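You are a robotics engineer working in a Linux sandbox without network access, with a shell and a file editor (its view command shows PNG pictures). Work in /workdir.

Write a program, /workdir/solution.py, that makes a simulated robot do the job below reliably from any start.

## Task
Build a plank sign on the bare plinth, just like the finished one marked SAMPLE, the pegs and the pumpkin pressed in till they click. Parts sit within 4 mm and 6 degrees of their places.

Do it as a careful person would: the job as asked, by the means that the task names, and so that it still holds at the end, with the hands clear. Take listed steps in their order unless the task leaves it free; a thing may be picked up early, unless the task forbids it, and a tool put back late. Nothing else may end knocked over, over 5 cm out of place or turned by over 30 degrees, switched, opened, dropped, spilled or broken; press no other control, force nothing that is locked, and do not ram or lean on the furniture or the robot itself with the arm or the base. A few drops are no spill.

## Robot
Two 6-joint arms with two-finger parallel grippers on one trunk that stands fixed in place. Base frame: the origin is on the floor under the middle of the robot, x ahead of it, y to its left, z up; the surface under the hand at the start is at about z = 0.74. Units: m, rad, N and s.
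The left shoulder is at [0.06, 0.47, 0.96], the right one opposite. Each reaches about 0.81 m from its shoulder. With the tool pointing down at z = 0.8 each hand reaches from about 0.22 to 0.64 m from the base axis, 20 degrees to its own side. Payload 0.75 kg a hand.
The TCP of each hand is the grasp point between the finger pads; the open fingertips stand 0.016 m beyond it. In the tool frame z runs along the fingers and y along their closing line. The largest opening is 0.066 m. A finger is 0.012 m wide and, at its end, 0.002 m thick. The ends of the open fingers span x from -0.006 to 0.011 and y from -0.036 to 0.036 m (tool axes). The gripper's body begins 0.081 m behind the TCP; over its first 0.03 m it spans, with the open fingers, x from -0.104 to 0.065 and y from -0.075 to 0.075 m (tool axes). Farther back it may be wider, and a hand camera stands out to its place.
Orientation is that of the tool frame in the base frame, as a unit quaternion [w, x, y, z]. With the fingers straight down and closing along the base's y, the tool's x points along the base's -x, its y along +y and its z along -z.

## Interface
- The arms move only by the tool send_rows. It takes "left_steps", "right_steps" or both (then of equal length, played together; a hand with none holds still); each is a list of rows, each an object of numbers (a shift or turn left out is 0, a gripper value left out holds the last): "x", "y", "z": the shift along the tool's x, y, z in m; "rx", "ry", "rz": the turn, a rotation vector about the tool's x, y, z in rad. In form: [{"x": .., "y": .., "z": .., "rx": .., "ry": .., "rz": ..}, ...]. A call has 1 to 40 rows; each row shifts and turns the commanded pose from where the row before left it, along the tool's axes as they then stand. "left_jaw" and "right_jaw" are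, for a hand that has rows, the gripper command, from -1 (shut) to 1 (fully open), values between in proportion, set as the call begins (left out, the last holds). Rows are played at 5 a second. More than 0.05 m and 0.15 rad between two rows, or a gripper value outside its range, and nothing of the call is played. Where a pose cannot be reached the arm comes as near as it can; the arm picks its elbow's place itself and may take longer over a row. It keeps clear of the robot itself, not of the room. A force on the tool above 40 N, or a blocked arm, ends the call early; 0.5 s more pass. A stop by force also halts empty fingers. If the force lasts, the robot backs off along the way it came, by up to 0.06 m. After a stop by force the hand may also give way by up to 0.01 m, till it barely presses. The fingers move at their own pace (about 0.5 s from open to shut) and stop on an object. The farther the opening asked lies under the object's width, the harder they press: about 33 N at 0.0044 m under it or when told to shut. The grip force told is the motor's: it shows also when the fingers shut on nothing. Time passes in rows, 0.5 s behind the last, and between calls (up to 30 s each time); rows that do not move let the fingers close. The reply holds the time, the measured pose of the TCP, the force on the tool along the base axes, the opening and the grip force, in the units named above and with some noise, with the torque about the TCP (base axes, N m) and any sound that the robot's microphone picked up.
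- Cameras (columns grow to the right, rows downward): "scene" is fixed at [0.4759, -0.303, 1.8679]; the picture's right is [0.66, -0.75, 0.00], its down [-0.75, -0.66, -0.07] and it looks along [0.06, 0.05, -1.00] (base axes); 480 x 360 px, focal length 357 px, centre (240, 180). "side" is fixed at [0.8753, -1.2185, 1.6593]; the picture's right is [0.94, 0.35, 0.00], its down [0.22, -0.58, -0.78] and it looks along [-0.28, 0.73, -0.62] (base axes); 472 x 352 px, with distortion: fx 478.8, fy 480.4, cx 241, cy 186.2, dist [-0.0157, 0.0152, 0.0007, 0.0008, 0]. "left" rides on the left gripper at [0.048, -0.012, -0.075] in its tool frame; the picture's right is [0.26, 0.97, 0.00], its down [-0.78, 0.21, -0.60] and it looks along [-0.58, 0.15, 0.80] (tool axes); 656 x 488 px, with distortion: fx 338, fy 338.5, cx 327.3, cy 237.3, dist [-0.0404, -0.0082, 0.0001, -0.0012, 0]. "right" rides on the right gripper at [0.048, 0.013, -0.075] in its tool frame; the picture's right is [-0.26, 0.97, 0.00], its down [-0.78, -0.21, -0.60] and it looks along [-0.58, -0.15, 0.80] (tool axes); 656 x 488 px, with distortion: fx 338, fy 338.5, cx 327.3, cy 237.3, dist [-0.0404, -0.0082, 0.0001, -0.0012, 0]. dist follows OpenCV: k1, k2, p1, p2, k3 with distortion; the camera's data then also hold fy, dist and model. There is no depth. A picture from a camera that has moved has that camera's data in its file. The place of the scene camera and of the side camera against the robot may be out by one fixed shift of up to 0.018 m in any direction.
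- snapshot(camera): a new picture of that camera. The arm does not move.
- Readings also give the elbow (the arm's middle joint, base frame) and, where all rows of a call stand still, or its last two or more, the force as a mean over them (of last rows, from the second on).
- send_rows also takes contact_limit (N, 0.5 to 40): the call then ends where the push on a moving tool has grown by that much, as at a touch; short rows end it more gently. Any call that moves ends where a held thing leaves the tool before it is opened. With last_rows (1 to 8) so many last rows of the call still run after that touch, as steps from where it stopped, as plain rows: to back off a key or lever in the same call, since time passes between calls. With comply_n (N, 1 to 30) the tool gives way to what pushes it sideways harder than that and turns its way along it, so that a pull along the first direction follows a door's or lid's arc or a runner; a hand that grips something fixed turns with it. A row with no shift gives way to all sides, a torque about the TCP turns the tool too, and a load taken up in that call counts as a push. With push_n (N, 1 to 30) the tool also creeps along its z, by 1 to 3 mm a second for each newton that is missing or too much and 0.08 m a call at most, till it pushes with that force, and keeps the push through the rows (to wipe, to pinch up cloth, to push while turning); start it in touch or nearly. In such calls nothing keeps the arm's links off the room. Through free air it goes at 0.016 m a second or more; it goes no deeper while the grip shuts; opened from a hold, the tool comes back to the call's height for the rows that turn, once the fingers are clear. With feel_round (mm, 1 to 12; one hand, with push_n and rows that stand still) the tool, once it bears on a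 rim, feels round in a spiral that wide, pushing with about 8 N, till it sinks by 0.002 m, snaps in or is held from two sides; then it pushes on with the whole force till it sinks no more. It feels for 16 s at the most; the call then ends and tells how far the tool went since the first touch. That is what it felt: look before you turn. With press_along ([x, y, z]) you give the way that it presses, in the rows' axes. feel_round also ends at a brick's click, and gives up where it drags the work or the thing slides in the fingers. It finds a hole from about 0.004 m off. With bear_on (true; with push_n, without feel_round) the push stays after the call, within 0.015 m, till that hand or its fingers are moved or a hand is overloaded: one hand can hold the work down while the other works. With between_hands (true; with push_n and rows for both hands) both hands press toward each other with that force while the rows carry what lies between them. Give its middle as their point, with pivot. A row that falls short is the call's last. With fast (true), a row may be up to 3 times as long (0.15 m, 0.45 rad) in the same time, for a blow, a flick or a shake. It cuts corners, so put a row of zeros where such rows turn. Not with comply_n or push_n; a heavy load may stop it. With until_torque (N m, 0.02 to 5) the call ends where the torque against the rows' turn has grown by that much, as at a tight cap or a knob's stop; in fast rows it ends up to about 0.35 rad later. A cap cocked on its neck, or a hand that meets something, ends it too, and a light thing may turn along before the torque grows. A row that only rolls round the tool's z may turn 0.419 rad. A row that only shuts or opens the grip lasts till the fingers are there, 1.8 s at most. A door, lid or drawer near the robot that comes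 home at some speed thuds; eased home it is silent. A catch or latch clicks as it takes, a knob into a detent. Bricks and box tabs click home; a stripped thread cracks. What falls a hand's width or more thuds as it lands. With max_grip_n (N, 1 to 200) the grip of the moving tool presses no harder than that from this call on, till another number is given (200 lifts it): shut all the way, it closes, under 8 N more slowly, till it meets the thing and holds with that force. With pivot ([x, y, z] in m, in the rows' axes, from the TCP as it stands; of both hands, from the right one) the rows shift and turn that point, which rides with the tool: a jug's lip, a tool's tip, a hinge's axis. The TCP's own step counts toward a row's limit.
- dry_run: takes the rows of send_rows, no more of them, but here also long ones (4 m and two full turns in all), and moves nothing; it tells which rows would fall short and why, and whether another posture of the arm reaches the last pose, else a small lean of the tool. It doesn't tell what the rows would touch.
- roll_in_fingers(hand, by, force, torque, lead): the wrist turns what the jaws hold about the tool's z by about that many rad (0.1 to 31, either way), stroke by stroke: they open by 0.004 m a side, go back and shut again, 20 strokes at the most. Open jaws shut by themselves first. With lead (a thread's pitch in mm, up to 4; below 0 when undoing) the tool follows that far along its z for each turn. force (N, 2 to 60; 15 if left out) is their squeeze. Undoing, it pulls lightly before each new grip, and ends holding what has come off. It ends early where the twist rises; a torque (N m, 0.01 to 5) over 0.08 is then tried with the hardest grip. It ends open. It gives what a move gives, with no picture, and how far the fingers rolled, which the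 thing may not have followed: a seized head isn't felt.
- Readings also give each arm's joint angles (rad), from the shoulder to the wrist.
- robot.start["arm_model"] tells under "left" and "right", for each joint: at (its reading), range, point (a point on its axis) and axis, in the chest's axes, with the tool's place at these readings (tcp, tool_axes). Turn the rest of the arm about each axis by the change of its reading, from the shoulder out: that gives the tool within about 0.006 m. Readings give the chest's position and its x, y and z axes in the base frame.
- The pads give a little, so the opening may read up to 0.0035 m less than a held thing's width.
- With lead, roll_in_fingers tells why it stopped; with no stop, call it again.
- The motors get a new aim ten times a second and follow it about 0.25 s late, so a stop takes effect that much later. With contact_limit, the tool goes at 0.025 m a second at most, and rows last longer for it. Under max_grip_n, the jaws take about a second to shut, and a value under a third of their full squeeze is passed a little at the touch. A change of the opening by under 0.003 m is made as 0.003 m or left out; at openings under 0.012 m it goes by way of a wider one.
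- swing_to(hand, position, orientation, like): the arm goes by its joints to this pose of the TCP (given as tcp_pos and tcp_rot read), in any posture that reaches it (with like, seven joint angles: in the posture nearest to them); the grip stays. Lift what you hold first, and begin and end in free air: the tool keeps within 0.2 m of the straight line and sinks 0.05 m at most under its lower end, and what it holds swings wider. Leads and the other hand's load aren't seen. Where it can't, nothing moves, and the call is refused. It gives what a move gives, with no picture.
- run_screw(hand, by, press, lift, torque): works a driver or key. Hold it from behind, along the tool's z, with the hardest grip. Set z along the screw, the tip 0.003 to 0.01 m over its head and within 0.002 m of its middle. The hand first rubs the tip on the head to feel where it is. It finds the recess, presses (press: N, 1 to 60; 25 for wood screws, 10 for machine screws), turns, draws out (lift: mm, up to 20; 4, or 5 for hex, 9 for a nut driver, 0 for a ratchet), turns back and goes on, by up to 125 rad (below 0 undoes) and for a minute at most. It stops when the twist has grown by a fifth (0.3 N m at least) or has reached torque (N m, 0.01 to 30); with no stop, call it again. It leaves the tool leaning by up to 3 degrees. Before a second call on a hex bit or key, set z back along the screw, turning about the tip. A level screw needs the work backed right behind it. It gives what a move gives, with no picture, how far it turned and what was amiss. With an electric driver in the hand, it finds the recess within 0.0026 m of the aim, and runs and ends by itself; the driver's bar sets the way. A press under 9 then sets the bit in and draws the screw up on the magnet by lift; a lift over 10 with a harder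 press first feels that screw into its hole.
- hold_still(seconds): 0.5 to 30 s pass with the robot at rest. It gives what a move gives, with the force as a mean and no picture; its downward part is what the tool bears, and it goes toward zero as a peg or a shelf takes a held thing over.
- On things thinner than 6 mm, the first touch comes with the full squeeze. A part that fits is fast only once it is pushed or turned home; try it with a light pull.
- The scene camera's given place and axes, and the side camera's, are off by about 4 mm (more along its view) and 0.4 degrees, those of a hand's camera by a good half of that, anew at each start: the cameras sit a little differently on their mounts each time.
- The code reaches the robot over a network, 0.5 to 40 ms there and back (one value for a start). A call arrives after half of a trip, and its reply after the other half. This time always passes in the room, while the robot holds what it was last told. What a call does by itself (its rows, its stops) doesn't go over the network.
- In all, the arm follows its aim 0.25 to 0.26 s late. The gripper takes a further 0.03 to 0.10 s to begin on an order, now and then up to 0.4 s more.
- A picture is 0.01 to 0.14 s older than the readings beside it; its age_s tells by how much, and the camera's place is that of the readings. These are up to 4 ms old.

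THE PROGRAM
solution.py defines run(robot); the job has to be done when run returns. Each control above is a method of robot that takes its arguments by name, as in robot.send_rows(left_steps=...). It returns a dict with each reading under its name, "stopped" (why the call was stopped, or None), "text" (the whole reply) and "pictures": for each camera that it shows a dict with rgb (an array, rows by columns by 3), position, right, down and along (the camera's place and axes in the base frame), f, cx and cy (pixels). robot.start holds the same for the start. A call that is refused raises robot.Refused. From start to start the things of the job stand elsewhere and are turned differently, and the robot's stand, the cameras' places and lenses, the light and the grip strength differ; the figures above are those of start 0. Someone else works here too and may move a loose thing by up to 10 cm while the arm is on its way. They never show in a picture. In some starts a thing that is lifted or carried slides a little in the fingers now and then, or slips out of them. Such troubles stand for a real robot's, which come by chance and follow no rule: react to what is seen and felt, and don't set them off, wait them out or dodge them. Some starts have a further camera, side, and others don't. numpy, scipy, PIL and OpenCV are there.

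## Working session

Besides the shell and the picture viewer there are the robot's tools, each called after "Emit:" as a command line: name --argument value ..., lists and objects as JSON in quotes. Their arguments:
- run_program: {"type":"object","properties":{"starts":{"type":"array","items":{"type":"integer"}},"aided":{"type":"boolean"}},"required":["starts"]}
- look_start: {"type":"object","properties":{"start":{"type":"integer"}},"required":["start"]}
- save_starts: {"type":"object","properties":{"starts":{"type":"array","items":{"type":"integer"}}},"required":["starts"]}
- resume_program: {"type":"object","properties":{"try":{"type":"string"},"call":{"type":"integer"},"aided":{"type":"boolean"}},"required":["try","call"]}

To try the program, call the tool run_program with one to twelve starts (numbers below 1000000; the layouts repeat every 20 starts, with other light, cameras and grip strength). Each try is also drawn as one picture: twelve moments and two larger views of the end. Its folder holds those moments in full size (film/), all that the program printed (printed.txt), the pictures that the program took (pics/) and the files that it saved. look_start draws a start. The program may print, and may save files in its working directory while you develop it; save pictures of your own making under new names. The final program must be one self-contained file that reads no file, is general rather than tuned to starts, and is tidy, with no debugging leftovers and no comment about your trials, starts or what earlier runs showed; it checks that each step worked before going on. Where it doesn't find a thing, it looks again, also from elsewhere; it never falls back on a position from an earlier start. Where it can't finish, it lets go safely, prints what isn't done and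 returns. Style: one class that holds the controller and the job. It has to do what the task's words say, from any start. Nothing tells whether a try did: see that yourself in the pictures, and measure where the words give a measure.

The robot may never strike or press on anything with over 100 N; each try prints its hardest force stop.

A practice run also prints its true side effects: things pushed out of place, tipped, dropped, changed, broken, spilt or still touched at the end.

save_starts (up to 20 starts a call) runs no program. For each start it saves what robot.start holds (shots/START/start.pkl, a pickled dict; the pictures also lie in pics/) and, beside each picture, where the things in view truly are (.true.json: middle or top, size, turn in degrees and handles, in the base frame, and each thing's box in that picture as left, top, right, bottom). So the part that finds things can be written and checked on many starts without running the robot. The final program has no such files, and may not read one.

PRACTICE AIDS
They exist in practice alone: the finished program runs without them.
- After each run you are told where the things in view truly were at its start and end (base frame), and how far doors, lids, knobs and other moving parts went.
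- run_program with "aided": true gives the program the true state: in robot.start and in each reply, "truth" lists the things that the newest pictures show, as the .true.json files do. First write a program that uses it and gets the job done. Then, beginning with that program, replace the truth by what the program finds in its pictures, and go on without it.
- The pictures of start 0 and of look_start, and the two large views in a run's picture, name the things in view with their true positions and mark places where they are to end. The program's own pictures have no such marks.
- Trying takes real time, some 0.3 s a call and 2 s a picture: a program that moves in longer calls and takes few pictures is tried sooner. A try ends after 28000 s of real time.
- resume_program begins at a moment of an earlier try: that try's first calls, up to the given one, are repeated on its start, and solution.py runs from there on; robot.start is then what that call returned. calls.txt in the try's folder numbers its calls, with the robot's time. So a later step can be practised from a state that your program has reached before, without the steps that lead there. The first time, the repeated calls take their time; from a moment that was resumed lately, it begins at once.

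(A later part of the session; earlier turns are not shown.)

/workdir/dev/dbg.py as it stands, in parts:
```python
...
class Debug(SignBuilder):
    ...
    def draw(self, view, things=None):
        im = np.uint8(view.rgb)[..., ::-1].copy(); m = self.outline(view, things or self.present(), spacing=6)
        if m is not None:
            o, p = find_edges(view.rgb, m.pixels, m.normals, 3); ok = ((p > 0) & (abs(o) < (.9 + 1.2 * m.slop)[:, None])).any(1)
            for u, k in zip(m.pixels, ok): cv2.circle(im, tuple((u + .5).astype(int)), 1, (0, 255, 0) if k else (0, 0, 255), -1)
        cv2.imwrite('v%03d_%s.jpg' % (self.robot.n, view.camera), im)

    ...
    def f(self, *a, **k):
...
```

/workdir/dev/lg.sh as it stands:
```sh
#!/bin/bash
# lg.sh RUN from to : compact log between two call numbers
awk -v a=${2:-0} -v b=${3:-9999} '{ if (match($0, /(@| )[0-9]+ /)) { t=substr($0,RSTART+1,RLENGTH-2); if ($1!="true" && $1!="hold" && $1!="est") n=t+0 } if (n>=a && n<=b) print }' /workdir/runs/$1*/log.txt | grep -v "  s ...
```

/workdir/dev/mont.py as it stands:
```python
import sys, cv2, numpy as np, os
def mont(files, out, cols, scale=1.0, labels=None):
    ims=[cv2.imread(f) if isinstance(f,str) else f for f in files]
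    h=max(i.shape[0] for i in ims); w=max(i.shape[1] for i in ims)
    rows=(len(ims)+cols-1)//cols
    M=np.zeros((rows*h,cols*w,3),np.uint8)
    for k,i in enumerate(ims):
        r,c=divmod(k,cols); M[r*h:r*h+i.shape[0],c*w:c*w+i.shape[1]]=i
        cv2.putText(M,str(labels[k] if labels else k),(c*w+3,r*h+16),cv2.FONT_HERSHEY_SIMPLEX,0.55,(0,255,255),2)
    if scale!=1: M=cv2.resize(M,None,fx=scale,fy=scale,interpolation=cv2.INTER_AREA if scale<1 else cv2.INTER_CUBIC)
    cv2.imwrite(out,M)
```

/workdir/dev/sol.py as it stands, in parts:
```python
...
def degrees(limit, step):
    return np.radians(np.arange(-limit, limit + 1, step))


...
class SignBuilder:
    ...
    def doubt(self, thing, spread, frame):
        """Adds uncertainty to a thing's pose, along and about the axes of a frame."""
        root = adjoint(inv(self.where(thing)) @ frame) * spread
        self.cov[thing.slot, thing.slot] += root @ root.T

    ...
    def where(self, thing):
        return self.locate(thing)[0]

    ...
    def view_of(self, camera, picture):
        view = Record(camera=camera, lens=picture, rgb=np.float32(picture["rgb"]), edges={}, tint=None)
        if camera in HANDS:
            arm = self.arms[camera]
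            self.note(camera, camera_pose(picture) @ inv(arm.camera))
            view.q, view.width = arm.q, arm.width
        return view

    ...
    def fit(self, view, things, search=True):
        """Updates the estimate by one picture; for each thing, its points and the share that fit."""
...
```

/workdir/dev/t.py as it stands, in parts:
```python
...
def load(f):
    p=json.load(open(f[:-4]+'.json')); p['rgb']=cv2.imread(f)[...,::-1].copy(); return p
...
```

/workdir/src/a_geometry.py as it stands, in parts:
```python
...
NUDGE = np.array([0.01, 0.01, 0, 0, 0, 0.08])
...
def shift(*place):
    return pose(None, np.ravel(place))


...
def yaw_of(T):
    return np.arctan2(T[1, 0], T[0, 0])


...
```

```bash
cd /workdir; dev/lg.sh 036_start41 0 26; cd dev; python - <<'E'
import glob
from mont import mont
fs=sorted(glob.glob('/workdir/runs/036_start41/v0[12]*.jpg'))[2:6]+sorted(glob.glob('/workdir/runs/036_start49/v0[12]*.jpg'))[2:4]
mont(fs,'/workdir/dev/a.png',3,0.66,[f[-22:-4] for f in fs])
E
```

```text
> survey @0 t=0
> find sample @5 t=11
< find (True, array([0.8 , 0.286, 0.74 ]), -107) cpu 1.7
> find post rack @5 t=11
< find (True, array([0.366, -0.281, 0.74 ]), -82) cpu 1.1
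> find plank rack @5 t=11
< find (True, array([0.455, 0.27 , 0.74 ]), -88) cpu 0.7
> find plinth @5 t=11
< find (True, array([0.573, -0.033, 0.74 ]), -1) cpu 0.6
> find rail @5 t=11
< find (True, array([0.352, 0.012, 0.748]), 108) cpu 1.1
 see 7 left d 4.6mm 1.2deg ok: 10 bad: ['post']
 see 13 left d 0.9mm 0.0deg ok: 10 bad: ['post']
> sort_planks @13 t=38
 see 16 left d 0.1mm 0.0deg ok: 3 bad: ['sample']
 see 17 left d 0.1mm 0.0deg ok: 3 bad: ['sample']
 see 18 left d 0.1mm 0.0deg ok: 3 bad: ['sample']
! sort_planks Trouble('the sample is not where it should be')
!! 18 the sample is not where it should be @ sort_planks>paints>lose
> recover left @18 t=43
> recover right @18 t=43
> sort_planks @18 t=43
> search sample @20 t=51
> find sample @20 t=51
< find (True, array([0.815, 0.279, 0.74 ]), -107) cpu 1.3
 see 22 left d 0.0mm 0.0deg ok: 0 bad: ['sample']
 see 24 left d 0.0mm 0.0deg ok: 0 bad: ['sample']
 see 26 left d 0.0mm 0.0deg ok: 0 bad: ['sample']
! sort_planks Trouble('the sample is not where it should be')
!! 26 the sample is not where it should be @ sort_planks>paints>need>lose
> recover left @26 t=67
> recover right @26 t=67
> sort_planks @26 t=67
```

View /workdir/dev/a.png

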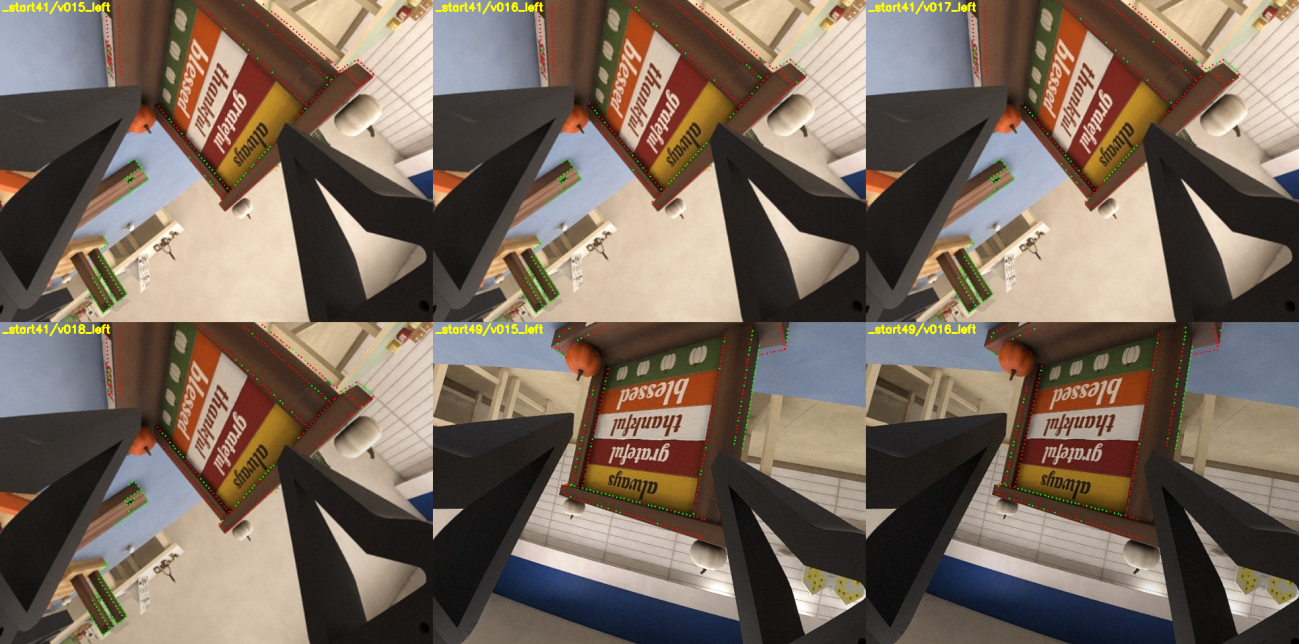

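```bash
cd /workdir; cat dev/t.py; ls runs/036_start41/pics | tr '\n' ' '; cat runs/036_start41/pics/$(ls runs/036_start41/pics | grep json | tail -1) | tr -d '\n ' | cut -c1-500; ls dev | tr '\n' ' '
```

```text
import sys,json,glob,pickle,time,os
sys.path.insert(0,'/workdir/dev')
src=''.join(open(f).read() for f in sorted(glob.glob('/workdir/src/[a-y]_*.py')))
open('/workdir/dev/sol.py','w').write(src)
from sol import *
from lay import things as truth
from mont import mont
np.set_printoptions(precision=3,suppress=True,linewidth=200)
def load(f):
    p=json.load(open(f[:-4]+'.json')); p['rgb']=cv2.imread(f)[...,::-1].copy(); return p
def draw(b,view,things=None,sc=1,crop=None):
    im=cv2.resize(np.uint8(view.rgb)[...,::-1].copy(),None,fx=sc,fy=sc,interpolation=cv2.INTER_CUBIC)
    m=b.outline(view,things or b.present(),spacing=4 if sc>1 else 6)
    if m is not None:
        o,p=find_edges(view.rgb,m.pixels,m.normals,3); ok=((p>0)&(abs(o)<(.9+1.2*m.slop)[:,None])).any(1)
        for u,k in zip(m.pixels,ok): cv2.circle(im,tuple(((u+.5)*sc).astype(int)),1,(0,255,0) if k else (0,0,255),-1)
    return im
000_left.json 000_left.png 000_right.json 000_right.png 000_scene.json 000_scene.png 000_side.json 000_side.png 006_scene.json 006_scene.png 009_left.json 009_left.png 012_left.json 012_left.png 014_left.json 014_left.png 017_left.json 017_left.png 020_left.json 020_left.png 021_left.json 021_left.png 022_left.json 022_left.png 023_left.json 023_left.png 026_scene.json 026_scene.png 029_left.json 029_left.png 032_left.json 032_left.png 034_left.json 034_left.png 037_scene.json 037_scene.png 040_left.json 040_left.png 043_left.json 043_left.png 045_left.json 045_left.png 048_scene.json 048_scene.png 051_left.json 051_left.png 054_left.json 054_left.png 056_left.json 056_left.png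 {"position":[0.7239,0.2728,0.9994],"right":[-0.5021,-0.7976,-0.3341],"down":[-0.7963,0.5771,-0.1814],"along":[0.3376,0.1749,-0.9249],"f":338.0,"cx":327.3,"cy":237.3,"fy":338.5,"dist":[-0.0404,-0.0082,0.0001,-0.0012,0],"model":"radial","age_s":0.03}
a.png an1.py an2.py b.png ba.py ba_004_start0.pkl ba_006_start7.pkl ba_006_start8.pkl build.sh c.png ck.py col.py dbg.py e1.py e2.py e3.py e4.py e5.py ed.py fit0.py fit_004_start0.pkl fit_006_start7.pkl fit_006_start8.pkl id.py id2.py id3.py k1.py k2.py k3.py k4.py kin.py lag.py lay.py lg.sh m.py mo0.txt mock.py mockall.sh mont.py o1.txt o2.txt plat.py r2.py rectify.py sol.py st.py st2.py stiff.py t.py t1.py t2.py t3.py t4.py v0.py x0.py x1.py x2.py x3.py x4.py z.py 
```

```bash
cd /workdir; cat dev/ck.py; cat > dev/t5.py <<'E'
from ck import *
ims=[]
for run in ('036_start41','036_start49'):
    b=restore(run,'end'); f=sorted(glob.glob(f'/workdir/runs/{run}/pics/*left.png'))[-1]
    v=b.view_of('left',load(f)); s=b.sample; s.known=True
    for k in range(3):
        b.doubt(s,NUDGE/2,shift(b.where(s)[:3,3])); print(b.fit(v,[s]),b.where(s)[:3,3],np.degrees(yaw_of(b.where(s))))
    ims.append(draw(b,v,[s]))
cv2.imwrite('/workdir/dev/a.png',np.hstack(ims))
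E
cd dev; python t5.py
```

```text
from t import *
import sol
FORMS={k:v for k,v in vars(sol).items() if isinstance(v,Record) and hasattr(v,'cloud')}
class U(pickle.Unpickler):
    def persistent_load(s,k): return FORMS[k]
def ck(f,cls=SignBuilder):
    b=object.__new__(cls); vars(b).update(U(open(glob.glob('/workdir/runs/'+f+'*')[0],'rb')).load()); return bTraceback (most recent call last):
  File "/workdir/dev/t5.py", line 4, in <module>
    b=restore(run,'end'); f=sorted(glob.glob(f'/workdir/runs/{run}/pics/*left.png'))[-1]
      ^^^^^^^
NameError: name 'restore' is not defined
```

```bash
cd /workdir/dev; sed -i "s/b=restore(run,'end')/b=ck(run+'\/ck_*_end')/" t5.py; python t5.py
```

```text
(array([274]), array([0.796])) [0.81  0.281 0.74 ] -106.77625946102289
(array([274]), array([0.803])) [0.81  0.281 0.74 ] -106.76865340033025
(array([275]), array([0.775])) [0.81  0.281 0.74 ] -106.78119895760963
(array([351]), array([0.809])) [0.878 0.155 0.74 ] -62.39837091783488
(array([350]), array([0.811])) [0.878 0.155 0.74 ] -62.42291412656565
(array([350]), array([0.806])) [0.878 0.155 0.74 ] -62.42397783683577
```

View /workdir/dev/a.png

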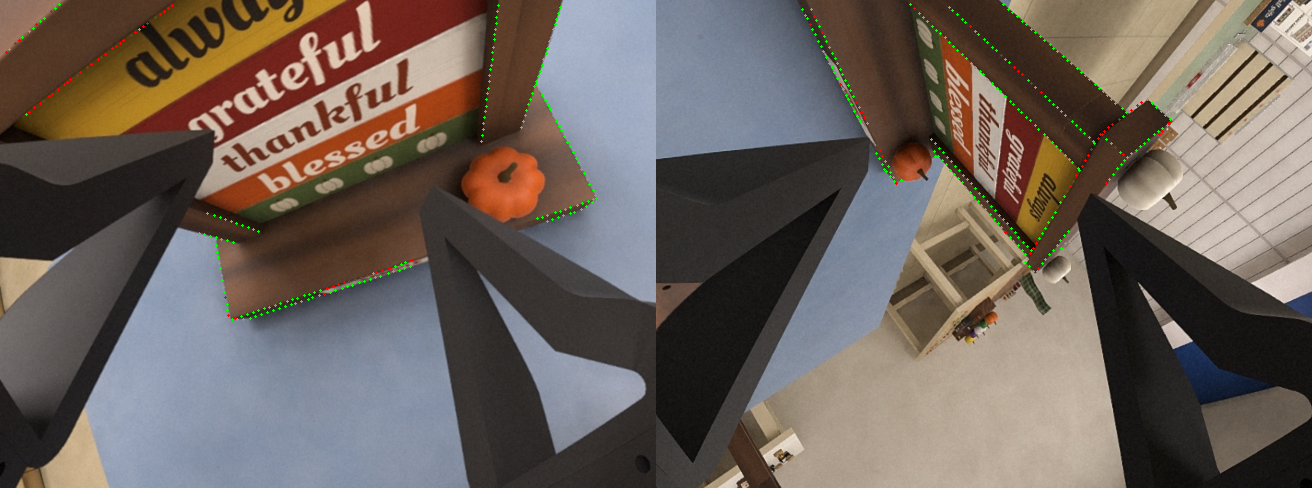

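```bash
cd /workdir; cat dev/mo0.txt | tail -60; ps aux | grep mock | head; wc -l src/*.py
```

```text
agent     6120  0.0  0.1   5260  4128 ?        S    21:44   0:00 /bin/bash dev/mockall.sh 0
agent     6279  0.0  0.0   4320  2632 ?        S    21:50   0:00 grep mock
   189 src/a_geometry.py
   257 src/b_shapes.py
   161 src/c_pictures.py
   145 src/d_state.py
   293 src/e_seeing.py
   254 src/f_moving.py
   172 src/g_survey.py
   207 src/h_planning.py
   280 src/i_handling.py
   135 src/j_job.py
     4 src/z_run.py
  2097 total
```

```bash
cd /workdir; cat src/a_geometry.py src/b_shapes.py src/c_pictures.py src/d_state.py
```

```text
"""Builds the plank sign on the bare plinth with two soft arms and their cameras.

A Kalman filter holds the poses of all things and the errors of arms and cameras;
every picture updates it by fitting the things' edges. A small planner picks grasps,
viewpoints and paths from that estimate, and each step is checked before the next.
"""
import itertools
import re
from types import SimpleNamespace as Record

import cv2
import numpy as np
from scipy.optimize import linear_sum_assignment
from scipy.sparse import csr_matrix
from scipy.sparse.csgraph import dijkstra
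from scipy.spatial import ConvexHull
from scipy.spatial.transform import Rotation

X, Y, Z = np.eye(3)
HANDS = ("left", "right")
OTHER = {"left": "right", "right": "left"}
TABLE = 0.74
CELL, MAP_CORNER, MAP_SIZE = 0.004, (0, -0.8), (400, 260)
SLACK = np.array([0.0005] * 3 + [0.002] * 3)
NUDGE = np.array([0.01, 0.01, 0, 0, 0, 0.08])
PLAY = np.array([0.002, 0.002, 0.002, 0.02, 0.02, 0.03])
LEAN = np.array([0.003, 0.001, 0.0005, 0.18, 0.005, 0.005])
SLIP = np.array([0.003, 0.0003, 0.003, 0.005, 0.06, 0.005])
SLIDE = np.array([0.008, 0.0005, 0.008, 0.01, 0.2, 0.01])
ROLL = np.array([0, 0, 0, 0.06, 0, 0.06])
TUMBLE = np.array([0.004, 0.004, 0.005, 0.2, 0.2, 0.2])
GOOD_FIT, ROUGH, BLOCKED, HOPELESS = 0.7, 0.0005, 8.0, 20


class Trouble(Exception):
    """A step didn't work."""


class Blocked(Trouble):
    """A step can't work as things stand."""


def among(thing, things):
    return any(thing is other for other in things)


# ---------------------------------------------------------------- rigid motions

def unit(v):
    v = np.asarray(v, float)
    return v / np.maximum(np.linalg.norm(v, axis=-1, keepdims=True), 1e-12)


def wrap(angle):
    return (angle + np.pi) % (2 * np.pi) - np.pi


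def pose(axes=None, place=(0, 0, 0)):
    T = np.eye(4)
    T[:3, 3] = place
    if axes is not None:
        T[:3, :3] = axes
    return T


def shift(*place):
    return pose(None, np.ravel(place))


def turn(vector, about=(0, 0, 0)):
    R = cv2.Rodrigues(np.asarray(vector, float))[0]
    return pose(R, about - R @ about)


def flat(x, y, yaw, z=TABLE):
    return shift(x, y, z) @ turn(yaw * Z)


def yaw_of(T):
    return np.arctan2(T[1, 0], T[0, 0])


def inv(T):
    return pose(T[:3, :3].T, -T[:3, :3].T @ T[:3, 3])


def move(T, points):
    return np.asarray(points) @ T[:3, :3].T + T[:3, 3]


def twist(v):
    return shift(v[:3]) @ turn(v[3:])


def untwist(T):
    return np.r_[T[:3, 3], Rotation.from_matrix(T[:3, :3]).as_rotvec()]


def between(A, B, part):
    return A @ twist(untwist(inv(A) @ B) * part)


def swing(a, b):
    """The shortest turn, as a rotation vector, from direction a to direction b."""
    axis = np.cross(a, b)
    return unit(axis) * np.arctan2(np.linalg.norm(axis), a @ b)


def adjoint(T):
    R, (x, y, z) = T[:3, :3], T[:3, 3]
    A = np.zeros((6, 6))
    A[:3, :3] = A[3:, 3:] = R
    A[:3, 3:] = np.array([[0, -z, y], [z, 0, -x], [-y, x, 0]]) @ R
    return A


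# ---------------------------------------------------------------- arm kinematics

UPPER_ARM, CRANK, FOREARM, WRIST = np.hypot(0.3, 0.06), np.arctan2(0.06, 0.3), 0.3, 0.1997
FLANGE = turn(np.pi / 2 * Y) @ shift(0, 0, WRIST)
LOWEST = np.array([-2.6, -1.5, 0.42, -2.9, 0.22, -2.95])
HIGHEST = np.array([2.6, 1.23, 2.7, 2.9, 2.0, 2.95])
STIFFNESS = np.array([180, 170, 290, 70, 110, 25])


def links(q):
    """The frames behind each joint, and the tool's, from the shoulder."""
    waist = turn(q[0] * Z)
    upper = waist @ turn((q[1] + CRANK) * Y)
    fore = upper @ shift(0, 0, UPPER_ARM) @ turn((q[2] - CRANK - np.pi / 2) * Y)
    roll = fore @ shift(FOREARM, 0, 0) @ turn(q[3] * X)
    pitch = roll @ turn(q[4] * Y)
    spin = pitch @ turn(q[5] * X)
    return np.array([waist, upper, fore, roll, pitch, spin, spin @ FLANGE])


def screws(frames):
    """The twist about the origin that each joint makes, one column a joint."""
    axes = frames[np.arange(6), :3, [2, 1, 1, 0, 1, 0]]
    return np.vstack([np.cross(frames[:6, :3, 3], axes).T, axes.T])


def angles(T):
    """Joint angles, elbow up, for tool poses from the shoulder; the arm straight if too far."""
    x, y, z = np.moveaxis(T[..., :3, 3] - T[..., :3, 2] * WRIST, -1, 0)
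    cosine = (x * x + y * y + z * z - UPPER_ARM ** 2 - FOREARM ** 2) / (2 * UPPER_ARM * FOREARM)
    bend, waist = np.arccos(np.clip(cosine, -1, 1)), np.arctan2(y, x)
    lean = np.arctan2(np.hypot(x, y), z) - np.arctan2(FOREARM * np.sin(bend), UPPER_ARM + FOREARM * np.cos(bend))
    c, s, up, out = np.cos(waist), np.sin(waist), np.cos(lean + bend), np.sin(lean + bend)
    fore = np.stack([c * out, s * out, up, -s, c, 0 * c, -c * up, -s * up, out], -1)
    M = fore.reshape(fore.shape[:-1] + (3, 3)) @ T[..., :3, :3]
    return np.stack([waist, lean - CRANK, bend + CRANK, np.arctan2(M[..., 1, 2], -M[..., 2, 2]),
                     np.arccos(np.clip(M[..., 0, 2], -1, 1)), np.arctan2(M[..., 0, 1], -M[..., 0, 0])], -1)


def strain(q):
    """How awkward postures are: infinite beyond the joints' limits, small well within them."""
    room = np.minimum(q - LOWEST, HIGHEST - q)
    return np.where((room > 0).all(-1), np.exp(-np.maximum(room, 0) / 0.17) @ (1, 1, 2, 1, 1, 1), np.inf)


def friction(q):
    """How far from each joint its aim has to lie to bear the arm, and within what band of that it sticks."""
    load = 23 * np.sin(q[1] + CRANK) + 13 * np.sin(q[1] + q[2]) + 2
    return np.array([[0, 1.5 - load, -5, 0, 0, 0], [2.5, 4.5 + 0.58 * abs(load), 8, 2, 2, 0]]) / 1000


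def pointing(place, heading, tilt=0.0, roll=0.0):
    """A tool pose with the fingers down, then tilted toward the heading, then rolled."""
    return shift(place) @ turn(heading * Z) @ turn((np.pi - tilt) * Y) @ turn(roll * Z)


def spaced(path, pace):
    """The postures after the first, filled in so that each is one row from the one before."""
    found = []
    for a, b in zip(path, path[1:]):
        count = 1
        while True:
            steps = [a + (b - a) * k / count for k in range(count + 1)]
            tools = np.array([links(q)[6] for q in steps])
            shifts = np.linalg.norm(np.diff(tools[:, :3, 3], axis=0), axis=1)
            turns = np.linalg.norm(np.diff(tools[:, :3, :3], axis=0), axis=(1, 2)) / np.sqrt(2)
            excess = max(shifts.max() / 0.04, turns.max() / 0.12, np.abs(b - a).max() / count / 0.15) / pace
            if excess <= 1:
                break
            count = max(count + 1, int(count * excess))
        found += steps[1:]
    return found


# ---------------------------------------------------------------- shapes

FACES = 14


def solid(points, colour=None):
    """A convex body: its corners and its planes, padded to a fixed count."""
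    points = np.asarray(points, float)
    planes = np.unique(np.round(ConvexHull(points).equations, 6) + 0.0, axis=0)
    planes = np.vstack([planes, np.tile([0, 0, 0, -9.0], (FACES - len(planes), 1))])
    return Record(points=points, planes=planes, colour=colour)


def box(xs, ys, zs, colour=None):
    return solid(list(itertools.product(xs, ys, zs)), colour)


def block(half_x, half_y, low, high, colour=None, x=0, y=0):
    return box((x - half_x, x + half_x), (y - half_y, y + half_y), (low, high), colour)


def drum(radius, low, high, colour):
    return solid([(x, y, z) for x, y in circle(radius * 0.92, 0, 0, 8) for z in (low, high)], colour)


def oblong(half_x, half_y, x=0, y=0):
    return [(x + i * half_x, y + j * half_y) for i, j in ((-1, -1), (1, -1), (1, 1), (-1, 1))]


def circle(radius, x, y, sides=10):
    radius /= np.cos(np.pi / sides)
    steps = np.arange(sides) * 2 * np.pi / sides
    return list(zip(x + radius * np.cos(steps), y + radius * np.sin(steps)))


def rim(outline, z, facing=Z):
    """Edges, as (start, end, normal, normal), round an opening in a level face."""
    return [((*a, z), (*b, z), facing, facing) for a, b in zip(outline, outline[1:] + outline[:1])]


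def prism(outline, low, high):
    pairs = list(zip(outline, outline[1:] + outline[:1]))
    sides = [unit([b[1] - a[1], a[0] - b[0], 0]) for a, b in pairs]
    edges = []
    for i, (a, b) in enumerate(pairs):
        edges += [((*a, high), (*b, high), Z, sides[i]), ((*a, low), (*b, low), -Z, sides[i]),
                  ((*a, low), (*a, high), sides[i - 1], sides[i])]
    return edges


def skin(body, spacing):
    """Points all over a body's surface."""
    found = [body.points]
    for a, b, c in body.points[ConvexHull(body.points).simplices]:
        n = int(max(np.linalg.norm([b - a, c - a, c - b], axis=1)) / spacing * 2) + 1
        i, j = np.triu_indices(n + 1)
        found.append(a + np.outer(i, b - a) / n + np.outer(j - i, c - a) / n)
    found = np.vstack(found)
    first = np.unique(np.round(found / spacing), axis=0, return_index=True)[1]
    return found[np.union1d(first, np.arange(len(body.points)))]


def shape(solids, edges=(), pieces=(), spacing=0.012):
    """What a thing looks like: its sharp edges, or the round pieces it is made of."""
    beads = []
    for number, (a, b, first, second) in enumerate(np.array(edges, float)):
        count = int(np.linalg.norm(b - a) / 0.0015) + 1
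        beads += [(*(a + (b - a) * (k + 0.5) / count), *(b - a) / count, *first, *second, number)
                  for k in range(count)]
    return Record(solids=solids, beads=np.array(beads), pieces=pieces, roll=0 * ROLL,
                  planes=np.array([body.planes for body in solids]),
                  cloud=np.vstack([skin(body, spacing) for body in solids]))


def knob(radius, half_height, shaft, stem, colour):
    """A pumpkin head on a pointed shaft, about the head's middle."""
    tip = -half_height - shaft
    arc, around = np.linspace(-np.pi / 2, np.pi / 2, 11), np.arange(28) * np.pi / 14
    head = zip(radius * (0.52 + 0.48 * np.cos(arc)), half_height * np.sin(arc))
    pin = zip([0.0011, 0.00265, 0.00265], [tip, tip + 0.007, 0])
    pieces = [np.array([(r * np.cos(a), r * np.sin(a), z) for r, z in line for a in around]) for line in (head, pin)]
    solids = [drum(radius, -half_height, half_height, colour), drum(0.00265, tip, -half_height, "tan"),
              drum(0.002, half_height, half_height + stem, "shade")]
    made = shape(solids, pieces=pieces)
    made.radius, made.tip, made.half_height, made.roll = radius, tip, half_height, ROLL
    return made


PLINTH_TOP, SOCKET_X, SOCKET_Y, SOCKET_HALF = 0.026, 0.1, 0.022, 0.0095
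POST_TOP, POST_HALF, TENON, TENON_HALF = 0.181, 0.013, 0.022, 0.009
PLANK_HALF, PLANK_HIGH, PLANKS = 0.095, 0.036, 5
RAIL_HALF, PEG_X, POST_HOLE, PUMPKIN_AT = 0.008, 0.104, -0.004, (0.085, -0.026)
RAIL_Z = PLINTH_TOP + POST_TOP + RAIL_HALF
MOUTH = [(0.013, -0.0072), (0.004, -0.0072), (0.004, 0.0072), (0.013, 0.0072)]

PLINTH = shape([block(0.135, 0.05, 0, PLINTH_TOP, "dark")]
               + [block(0.006, 0.006, 0.024, 0.025, "shade", x, SOCKET_Y) for x in (-SOCKET_X, SOCKET_X)],
               prism(oblong(0.135, 0.05), 0, PLINTH_TOP) + rim(circle(0.0032, *PUMPKIN_AT), PLINTH_TOP)
               + [edge for x in (-SOCKET_X, SOCKET_X)
                  for edge in rim(oblong(SOCKET_HALF, SOCKET_HALF, x, SOCKET_Y), PLINTH_TOP)])
PLAIN_POST = shape([block(POST_HALF, POST_HALF, 0, POST_TOP, "dark"), block(TENON_HALF, TENON_HALF, -TENON, 0, "tan")],
                   prism(oblong(POST_HALF, POST_HALF), 0, POST_TOP))
POST = shape(PLAIN_POST.solids,
             prism(oblong(POST_HALF, POST_HALF), 0, POST_TOP)
             + prism(oblong(TENON_HALF, TENON_HALF), -TENON, -0.001)[1::3]
             + prism(oblong(TENON_HALF, TENON_HALF), -TENON, -0.001)[2::3]
             + rim(MOUTH, POST_TOP)[:3] + rim(circle(0.0032, POST_HOLE, 0), POST_TOP)
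             + [((POST_HALF, y, 0), (POST_HALF, y, POST_TOP - 0.007), X, X) for y in (-0.0046, 0.0046)])
PLANK = shape([block(PLANK_HALF, 0.004, 0, PLANK_HIGH)],
              prism(oblong(PLANK_HALF, 0.004), 0, PLANK_HIGH))
RAIL = shape([block(0.125, 0.016, -RAIL_HALF, RAIL_HALF, "dark")],
             prism(oblong(0.125, 0.016), -RAIL_HALF, RAIL_HALF)
             + [edge for x in (-PEG_X, PEG_X) for up in (-1, 1)
                for edge in rim(circle(0.00375, x, 0), up * RAIL_HALF, up * Z)])
PEG = knob(0.0157, 0.0112, 0.034, 0.007, "cream")
PUMPKIN = knob(0.023, 0.0168, 0.0175, 0.011, "orange")
PLANK_RACK = shape([block(0.105, 0.12, 0, 0.013, "tan")], prism(oblong(0.105, 0.12), 0, 0.013))
PLANK_SLOTS = [shift(0, 0.052 * (k - 2), 0.006) for k in range(PLANKS)]
POST_RACK = shape([block(0.1, 0.08, 0, 0.036, "tan")],
                  prism(oblong(0.1, 0.08), 0, 0.036)
                  + [edge for x in (-0.07, 0, 0.07) for edge in rim(circle(0.0035, x, -0.05), 0.036)])
SOCKETS = [shift(-SOCKET_X, SOCKET_Y, PLINTH_TOP), shift(SOCKET_X, SOCKET_Y, PLINTH_TOP) @ turn(np.pi * Z)]
POST_SLOTS = [shift(x, 0.05, 0.036) for x in (-0.045, 0.045)]
SAMPLE = shape([block(0.135, 0.05, 0, PLINTH_TOP, "dark"),
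                block(0.125, 0.016, RAIL_Z - RAIL_HALF, RAIL_Z + RAIL_HALF, "dark", y=SOCKET_Y),
                block(0.088, 0.004, PLINTH_TOP, RAIL_Z, y=SOCKET_Y),
                block(0.019, 0.019, PLINTH_TOP, 0.065, "orange", *PUMPKIN_AT)]
               + [block(POST_HALF, POST_HALF, PLINTH_TOP, RAIL_Z, "dark", x, SOCKET_Y)
                  for x in (-SOCKET_X, SOCKET_X)]
               + [block(0.013, 0.013, RAIL_Z + RAIL_HALF, 0.248, "cream", x, SOCKET_Y) for x in (-PEG_X, PEG_X)],
               prism(oblong(0.135, 0.05), 0, PLINTH_TOP)
               + prism(oblong(0.125, 0.016, y=SOCKET_Y), RAIL_Z - RAIL_HALF, RAIL_Z + RAIL_HALF)
               + [edge for x in (-SOCKET_X, SOCKET_X) for edge in
                  prism(oblong(POST_HALF, POST_HALF, x, SOCKET_Y), PLINTH_TOP, RAIL_Z - RAIL_HALF)[2::3]])


def plank_place(level):
    return shift(0, SOCKET_Y, PLINTH_TOP + level * PLANK_HIGH)


def rests(form):
    """The ways a thing can lie on the table, the usual one first."""
    if form.pieces:
        return [shift(0, 0, form.radius * 0.93) @ turn(-1.47 * Y), shift(0, 0, form.radius * 0.93) @ turn(-Y),
                shift(0, 0, -form.tip)]
    ways = [0 * X]
    if form is POST:
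        ways += [untwist(turn(np.pi / 2 * Y) @ turn(k * np.pi / 2 * Z))[3:] for k in range(4)]
    elif form is PLANK or form is RAIL:
        ways += [np.pi / 2 * X]
    return [shift(0, 0, -move(turn(way), form.cloud)[:, 2].min()) @ turn(way) for way in ways]


OPENING, SPARE = 0.066, 0.014
FINGER = shape([solid([(x, y, 0.016) for x in (-0.003, 0.0105) for y in (0, 0.0025)]
                      + [(x, y, -0.045) for x in (-0.031, 0.023) for y in (0, 0.029)]),
                box((-0.031, 0.023), (0, 0.035), (-0.08, -0.045))], spacing=0.005)
PALM = shape([box((-0.037, 0.027), (-0.075, 0.075), (-0.098, -0.076)),
              box((0.03, 0.066), (-0.026, 0.026), (-0.1, -0.073)),
              box((-0.115, -0.037), (-0.027, 0.027), (-0.14, -0.095)),
              box((-0.037, 0.035), (-0.036, 0.036), (-0.225, -0.098))], spacing=0.01)
LOWER_LINK = shape([box((-FOREARM - 0.03, 0.025), (-0.036, 0.036), (-0.036, 0.036))])
< truncated lines 353-452 >
...(1.3, -0.69, 0.0),
           "green": (0.5, -0.53, -0.1), "red": (1.12, 0.62, -0.17)}


def tints(rgb):
    r, g, b = np.moveaxis(np.log(rgb + 12), -1, 0)
    return np.stack([r - b, r + b - 2 * g, (r + g + b) * 0.35 / 3], -1)


def likeness(tint, colour):
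    """How much of this colour, from 0 to 1, is mixed with the table's."""
    colour = np.float32(colour)
    part = tint @ colour / (colour @ colour)
    rest = tint - np.clip(part, 0, 1.25)[..., None] * colour
    return np.clip(part, 0, 1) * np.exp(-(rest ** 2).sum(-1) / (0.02 + 0.05 * (colour @ colour)))


def camera_pose(picture):
    u, _, vt = np.linalg.svd(np.array([picture["right"], picture["down"], picture["along"]]).T)
    return pose(u @ vt, picture["position"])


def project(lens, points):
    """Pixels of points given in the camera's frame."""
    depth = np.maximum(points[..., 2], 1e-3)
    x, y = points[..., 0] / depth, points[..., 1] / depth
    k1, k2, p1, p2, k3 = lens.get("dist", (0, 0, 0, 0, 0))
    r = np.minimum(x * x + y * y, 2.0)
    gain = 1 + r * (k1 + r * (k2 + r * k3))
    return np.stack([lens["cx"] + lens["f"] * (x * gain + 2 * p1 * x * y + p2 * (r + 2 * x * x)),
                     lens["cy"] + lens.get("fy", lens["f"]) * (y * gain + p1 * (r + 2 * y * y) + 2 * p2 * x * y)], -1)


def in_picture(lens, points):
    pixels, (rows, columns) = project(lens, points), lens["rgb"].shape[:2]
    return (points[..., 2] > 0.02) & (pixels > 4).all(-1) & (pixels < (columns - 5, rows - 5)).all(-1)


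def sample(image, pixels):
    grid = pixels.astype(np.float32).reshape(len(pixels), -1, 2)
    parts = [cv2.remap(image, grid[k:k + 30000], None, cv2.INTER_LINEAR, borderMode=cv2.BORDER_REPLICATE)
             for k in range(0, len(grid), 30000)]
    return np.concatenate(parts).reshape(pixels.shape[:-1] + image.shape[2:])


def hidden(eye, points, planes):
    """Whether one of the bodies cuts the line of sight to each point."""
    planes = planes[(heights(eye[None], planes)[0] > 0).any(1)]
    at_eye, at_point = heights(eye[None], planes), heights(points, planes)
    which, body = np.nonzero(~((at_eye > 0) & (at_point > 0)).any(2))
    a, b = at_eye[0, body], at_point[which, body]
    cut = a / np.where(a == b, 1e-9, a - b)
    crossed = np.where(a > 0, cut, 0).max(1) < np.where(b > 0, cut, 1).min(1)
    return np.bincount(which[crossed], minlength=len(points)) > 0


def grown(planes, margin):
    return planes - (0, 0, 0, margin)


def contour(form, eye):
    """The edges that face an eye: points, steps along them, edge numbers, model error."""
    if not form.pieces:
        beads = form.beads
        sight = unit(eye - beads[:, :3])
        facing = np.maximum((sight * beads[:, 6:9]).sum(1), (sight * beads[:, 9:12]).sum(1))
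        beads = beads[facing > 0.03]
        return beads[:, :3], beads[:, 3:6], beads[:, 12].astype(int), np.zeros(len(beads))
    sight, found = turn(swing(unit(-eye), Z))[:3, :3], []

    def flatten(points):
        ahead = (points - eye) @ sight.T
        return np.float32(1000 * ahead[:, :2] / ahead[:, 2:])

    for piece, slop in zip(form.pieces, (0.0008, 0.0001)):
        hull = piece[cv2.convexHull(flatten(piece), returnPoints=False).ravel()]
        for a, b in zip(hull, np.roll(hull, -1, 0)):
            count = int(np.linalg.norm(b - a) / 0.0007) + 1
            found += [(*(a + (b - a) * (k + 0.5) / count), *(b - a) / count, len(found) if count > 12 else slop > ROUGH, slop)
                      for k in range(count)]
    found, head = np.array(found), cv2.convexHull(flatten(form.pieces[0]))
    covered = np.array([cv2.pointPolygonTest(head, tuple(at), False) > 0 for at in flatten(found[:, :3]).tolist()])
    ahead = (found[:, 2] < -form.half_height) & (eye[2] < -form.half_height)
    found = found[(found[:, 7] > ROUGH) | ~covered | ahead]
    return found[:, :3], found[:, 3:6], found[:, 6].astype(int), found[:, 7]


def edge_maps(rgb):
    """Edge strength across each of eight directions."""
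    image = cv2.GaussianBlur(rgb, (0, 0), 1.0)
    level = cv2.GaussianBlur(image.mean(2), (0, 0), 3) + 30
    gx, gy = cv2.Sobel(image, -1, 1, 0) / 8, cv2.Sobel(image, -1, 0, 1) / 8
    xx, xy, yy = (cv2.GaussianBlur((a * b).sum(2), (0, 0), 0.8) / level ** 2
                  for a, b in ((gx, gx), (gx, gy), (gy, gy)))
    angle = np.arange(8, dtype=np.float32)[:, None, None] * np.float32(np.pi / 8)
    across = np.cos(angle) ** 2 * xx + np.sin(2 * angle) * xy + np.sin(angle) ** 2 * yy
    power = np.sqrt(np.maximum(across, 0)) - 1.5 * np.sqrt(np.maximum(xx + yy - across, 0))
    power = np.maximum(power - 0.01, 0)
    return np.ascontiguousarray(np.moveaxis(power / (power + 0.05), 0, -1))


def find_edges(rgb, pixels, normals, reach):
    """Places and strengths of the edges met along each normal."""
    steps = np.arange(-reach - 1.5, reach + 1.6, 0.5)
    line = pixels[:, None] + steps[None, :, None] * normals[:, None]
    tangents = (normals[:, ::-1] * (1, -1))[:, None]
    cut = sum(sample(rgb, line + k * tangents) for k in (-1.5, -0.5, 0.5, 1.5)) / 4
    slope = np.linalg.norm(cut[:, 4:] - cut[:, :-4] + cut[:, 3:-1] - cut[:, 1:-3], axis=2) / 3
    level = (cut[:, 4:] + cut[:, :-4]).mean(2) / 2 + 30
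    a, b, c = slope[:, :-2], slope[:, 1:-1], slope[:, 2:]
    power = np.where((b >= a) & (b > c), b / level[:, 1:-1], 0)
    power[power < np.maximum(0.035, 0.25 * power.max(1, keepdims=True))] = 0
    return steps[3:-3] + np.clip(0.25 * (a - c) / np.minimum(a - 2 * b + c, -1e-6), -0.5, 0.5), power


def weighed(marks, weight):
    """What each point of an outline tells of the unknowns, less what a slight swelling of a thing would explain."""
    told, swelling = marks.across.T * weight, marks.swell.T * weight
    return told - told @ marks.swell / (1 + np.diag(swelling @ marks.swell)) @ swelling


def climb(score, mean, spread, rng, first=600, rounds=5):
    """Cross-entropy search for the best score; score takes one guess a row."""
    root, best = np.diag(spread), mean
    for count in [first] + [300] * rounds:
        guesses = np.vstack([best, mean + rng.standard_normal((count, len(mean))) @ root.T])
        marks = score(guesses)
        elite = guesses[np.argsort(-marks)[:24]]
        best, mean = elite[0], elite[:8].mean(0)
        root = np.linalg.cholesky(np.atleast_2d(np.cov(elite.T)) + np.diag(np.square(spread) / 400))
    return best, marks.max()


def probes(parts, rng):
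    """Points in and around the coloured bodies of a resting thing: (colour, points, weights)."""
    bodies = [(colour or body.colour, move(T, body.points), move(T, skin(body, 0.004)))
              for form, T, colour in parts for body in form.solids if colour or body.colour]
    found, whole = [], 1 + 0.35 * (len(bodies) - 1)
    for number, (colour, corners, surface) in enumerate(bodies):
        middle, size = corners.mean(0), np.ptp(corners, axis=0)
        inner = surface[rng.integers(len(surface), size=int(10 + 140 * size.max()))] - middle
        inner = middle + inner * np.maximum(1 - 0.006 / size, 0.3)
        weights = np.full(len(inner), (0.35 if number else 1) / whole / len(inner))
        found.append((colour, inner, weights))
        if corners[:, 2].min() > 0.02 or size[2] > 0.06:
            continue
        hull = corners[ConvexHull(corners[:, :2]).vertices, :2]
        sides = np.roll(hull, -1, 0) - hull
        run = np.r_[0, np.cumsum(np.linalg.norm(sides, axis=1))]
        at = (np.arange(len(inner)) + 0.5) * run[-1] / len(inner)
        k = np.searchsorted(run, at) - 1
        ring = hull[k] + unit(sides[k]) * (at - run[k])[:, None]
        ring += unit(sides[k])[:, ::-1] * (1, -1) * (0.005 + 0.15 * size[2])
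        found.append((colour, np.c_[ring, np.full(len(ring), middle[2])], -weights))
    return found


class SignBuilder:
    """The controller and the job."""

    def __init__(self, robot):
        self.robot, self.reading = robot, robot.start
        self.rng = np.random.default_rng(0)
        self.nodes, self.things, self.cov = [], [], np.zeros((0, 0))
        self.lenses = dict(robot.start["pictures"])
        self.scene = self.node(camera_pose(self.lenses["scene"]), [0.011] * 3 + [0.007] * 3)
        self.arms, self.sounds, self.table, self.trouble = {}, [], None, None
        for hand in HANDS:
            joints = robot.start["arm_model"][hand]
            shoulder = np.add(joints["point"][1], np.round(robot.start["chest position"], 2))
            camera = inv(self.read_tool(hand)) @ camera_pose(self.lenses[hand])
            arm = self.arms[hand] = Record(
                shoulder=shift(shoulder), camera=camera, held=None, hold=None, width=OPENING,
                sense=np.sign(joints["axis"][0][2]), bias=np.zeros(6), gain=1, anchored=False, free_at=0,
                base=self.node(shift(shoulder), [0.005] * 6),
                offsets=self.node(np.zeros(6), [0.03, 0.02, 0.02, 0.05, 0.05, 0.05]),
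                slack=self.node(np.eye(4), SLACK), mount=self.node(camera, [0.0025] * 3 + [0.004] * 3))
            arm.q = arm.sent = angles(inv(arm.shoulder) @ self.read_tool(hand))
        self.sample, self.plinth = self.thing("sample", SAMPLE), self.thing("plinth", PLINTH)
        self.post_rack, self.plank_rack = self.thing("post rack", POST_RACK), self.thing("plank rack", PLANK_RACK)
        self.rail, self.pumpkin = self.thing("rail", RAIL), self.thing("pumpkin", PUMPKIN)
        self.pegs = [self.thing("peg", PEG) for _ in range(2)]
        self.posts = [self.thing("post", PLAIN_POST) for _ in POST_SLOTS]
        self.planks = [self.thing("plank", PLANK) for _ in PLANK_SLOTS]
        for post, slot in zip(self.posts, POST_SLOTS):
            self.put(post, slot, (0.0005, 0.0005, 0.0001, 0.003, 0.003, 0.03), self.post_rack)
        for plank, slot in zip(self.planks, PLANK_SLOTS):
            self.put(plank, slot, (0.002, 0.0005, 0.0002, 0.01, 0.001, 0.004), self.plank_rack)

    # ------------------------------------------------------------ the estimate

    def node(self, value, spread):
        """Six more unknowns: a pose, or an arm's joint offsets."""
        size = len(self.cov)
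        made = Record(value=value, slot=slice(size, size + 6), parent=None)
        self.cov = np.pad(self.cov, (0, 6))
        self.cov[made.slot, made.slot] = np.diag(np.square(spread))
        self.nodes.append(made)
        return made

    def thing(self, name, form, colour=None):
        made = self.node(np.eye(4), np.zeros(6))
        vars(made).update(name=name, form=form, colour=colour, known=False, fits=None, seated=False, tries=0)
        self.things.append(made)
        return made

    def put(self, thing, T, spread, parent=None, frame=None):
        """Takes a thing to be at T from now on, riding with a parent thing or hand."""
        thing.parent, thing.known = parent, True
        thing.value = inv(self.locate(parent)[0]) @ T
        self.cov[thing.slot] = self.cov[:, thing.slot] = 0
        self.doubt(thing, spread, shift(T[:3, 3]) if frame is None else frame)

    def doubt(self, thing, spread, frame):
        """Adds uncertainty to a thing's pose, along and about the axes of a frame."""
        root = adjoint(inv(self.where(thing)) @ frame) * spread
        self.cov[thing.slot, thing.slot] += root @ root.T

    def frames(self, hand, q=None):
        """Where the links and the tool truly are when the joints read q."""
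        arm = self.arms[hand]
        frames = arm.base.value @ links((arm.q if q is None else q) + arm.offsets.value)
        frames[6] = frames[6] @ arm.slack.value
        return frames

    def tool(self, hand, q=None):
        return self.frames(hand, q)[6]

    def locate(self, what, q=None):
        """The pose of a thing or hand, and how the unknowns move it."""
        if what is None:
            return np.eye(4), np.zeros((6, len(self.cov)))
        if isinstance(what, str):
            arm, frames, J = self.arms[what], self.frames(what, q), np.zeros((6, len(self.cov)))
            J[:, arm.base.slot], J[:, arm.offsets.slot] = adjoint(arm.base.value), screws(frames)
            J[:, arm.slack.slot] = adjoint(frames[6])
            return frames[6], J
        return self.chain(*self.locate(what.parent), what)

    @staticmethod
    def chain(T, J, node):
        T = T @ node.value
        J[:, node.slot] = adjoint(T)
        return T, J

    def where(self, thing):
        return self.locate(thing)[0]

    def eye(self, view):
        if view.camera == "scene":
            return self.locate(self.scene)
        return self.chain(*self.locate(view.camera, view.q), self.arms[view.camera].mount)

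    def memory(self):
        return [(node.value, node.parent) for node in self.nodes], self.cov.copy()

    def recall(self, memory, change=None):
        """Goes back to a remembered estimate, plus a change of its unknowns."""
        self.cov = memory[1].copy()
        for node, (value, parent) in zip(self.nodes, memory[0]):
            if change is not None:
                step = change[node.slot]
                value = value + step if value.ndim == 1 else value @ twist(step)
            node.value, node.parent = value, parent

    def read_tool(self, hand):
        w, x, y, z = self.reading[hand + "_tcp_rot"]
        return pose(Rotation.from_quat([x, y, z, w]).as_matrix(), self.reading[hand + "_tcp_pos"])

    def note(self, hand, T):
        """Takes in a tool reading; what was learned of the arm's slack fades as it moves."""
        arm = self.arms[hand]
        q = angles(inv(arm.shoulder) @ T)
        keep, slot = np.exp(-np.linalg.norm(q - arm.q) / 0.5), arm.slack.slot
        arm.q, arm.slack.value = q, twist(untwist(arm.slack.value) * keep)
        self.cov[slot] *= keep
        self.cov[:, slot] *= keep
        self.cov[slot, slot] += np.diag(np.square(SLACK)) * (1 - keep ** 2)

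    def limbs(self, hand, q=None, width=None):
        """An arm's bodies, fingers first, as (shape, pose)."""
        frames = self.frames(hand, q)
        finger = shift(0, (self.arms[hand].width if width is None else width) / 2, 0)
        return [(FINGER, frames[6] @ finger), (FINGER, frames[6] @ MIRROR @ finger), (PALM, frames[6]),
                (LOWER_LINK, frames[3]), (UPPER_LINK, frames[1])]

    def present(self, but=()):
        return [thing for thing in self.things
                if thing.known and getattr(thing.parent, "known", True) and not among(thing, but)]

    def placed(self, things):
        return [(thing.form, self.where(thing)) for thing in things]

    def blinds(self, view):
        """The planes of all that can hide something from a view."""
        limbs = [limb for hand in HANDS
                 for limb in (self.limbs(hand, view.q, view.width) if hand == view.camera else self.limbs(hand))]
        things = [grown(planes_of([(form, T)]), -0.3 * form.radius if form.pieces else -0.0003)
                  for form, T in self.placed(self.present())]
        return np.vstack(things + [grown(planes_of(limbs), 0.0015), ROOM.planes[1:]])
```

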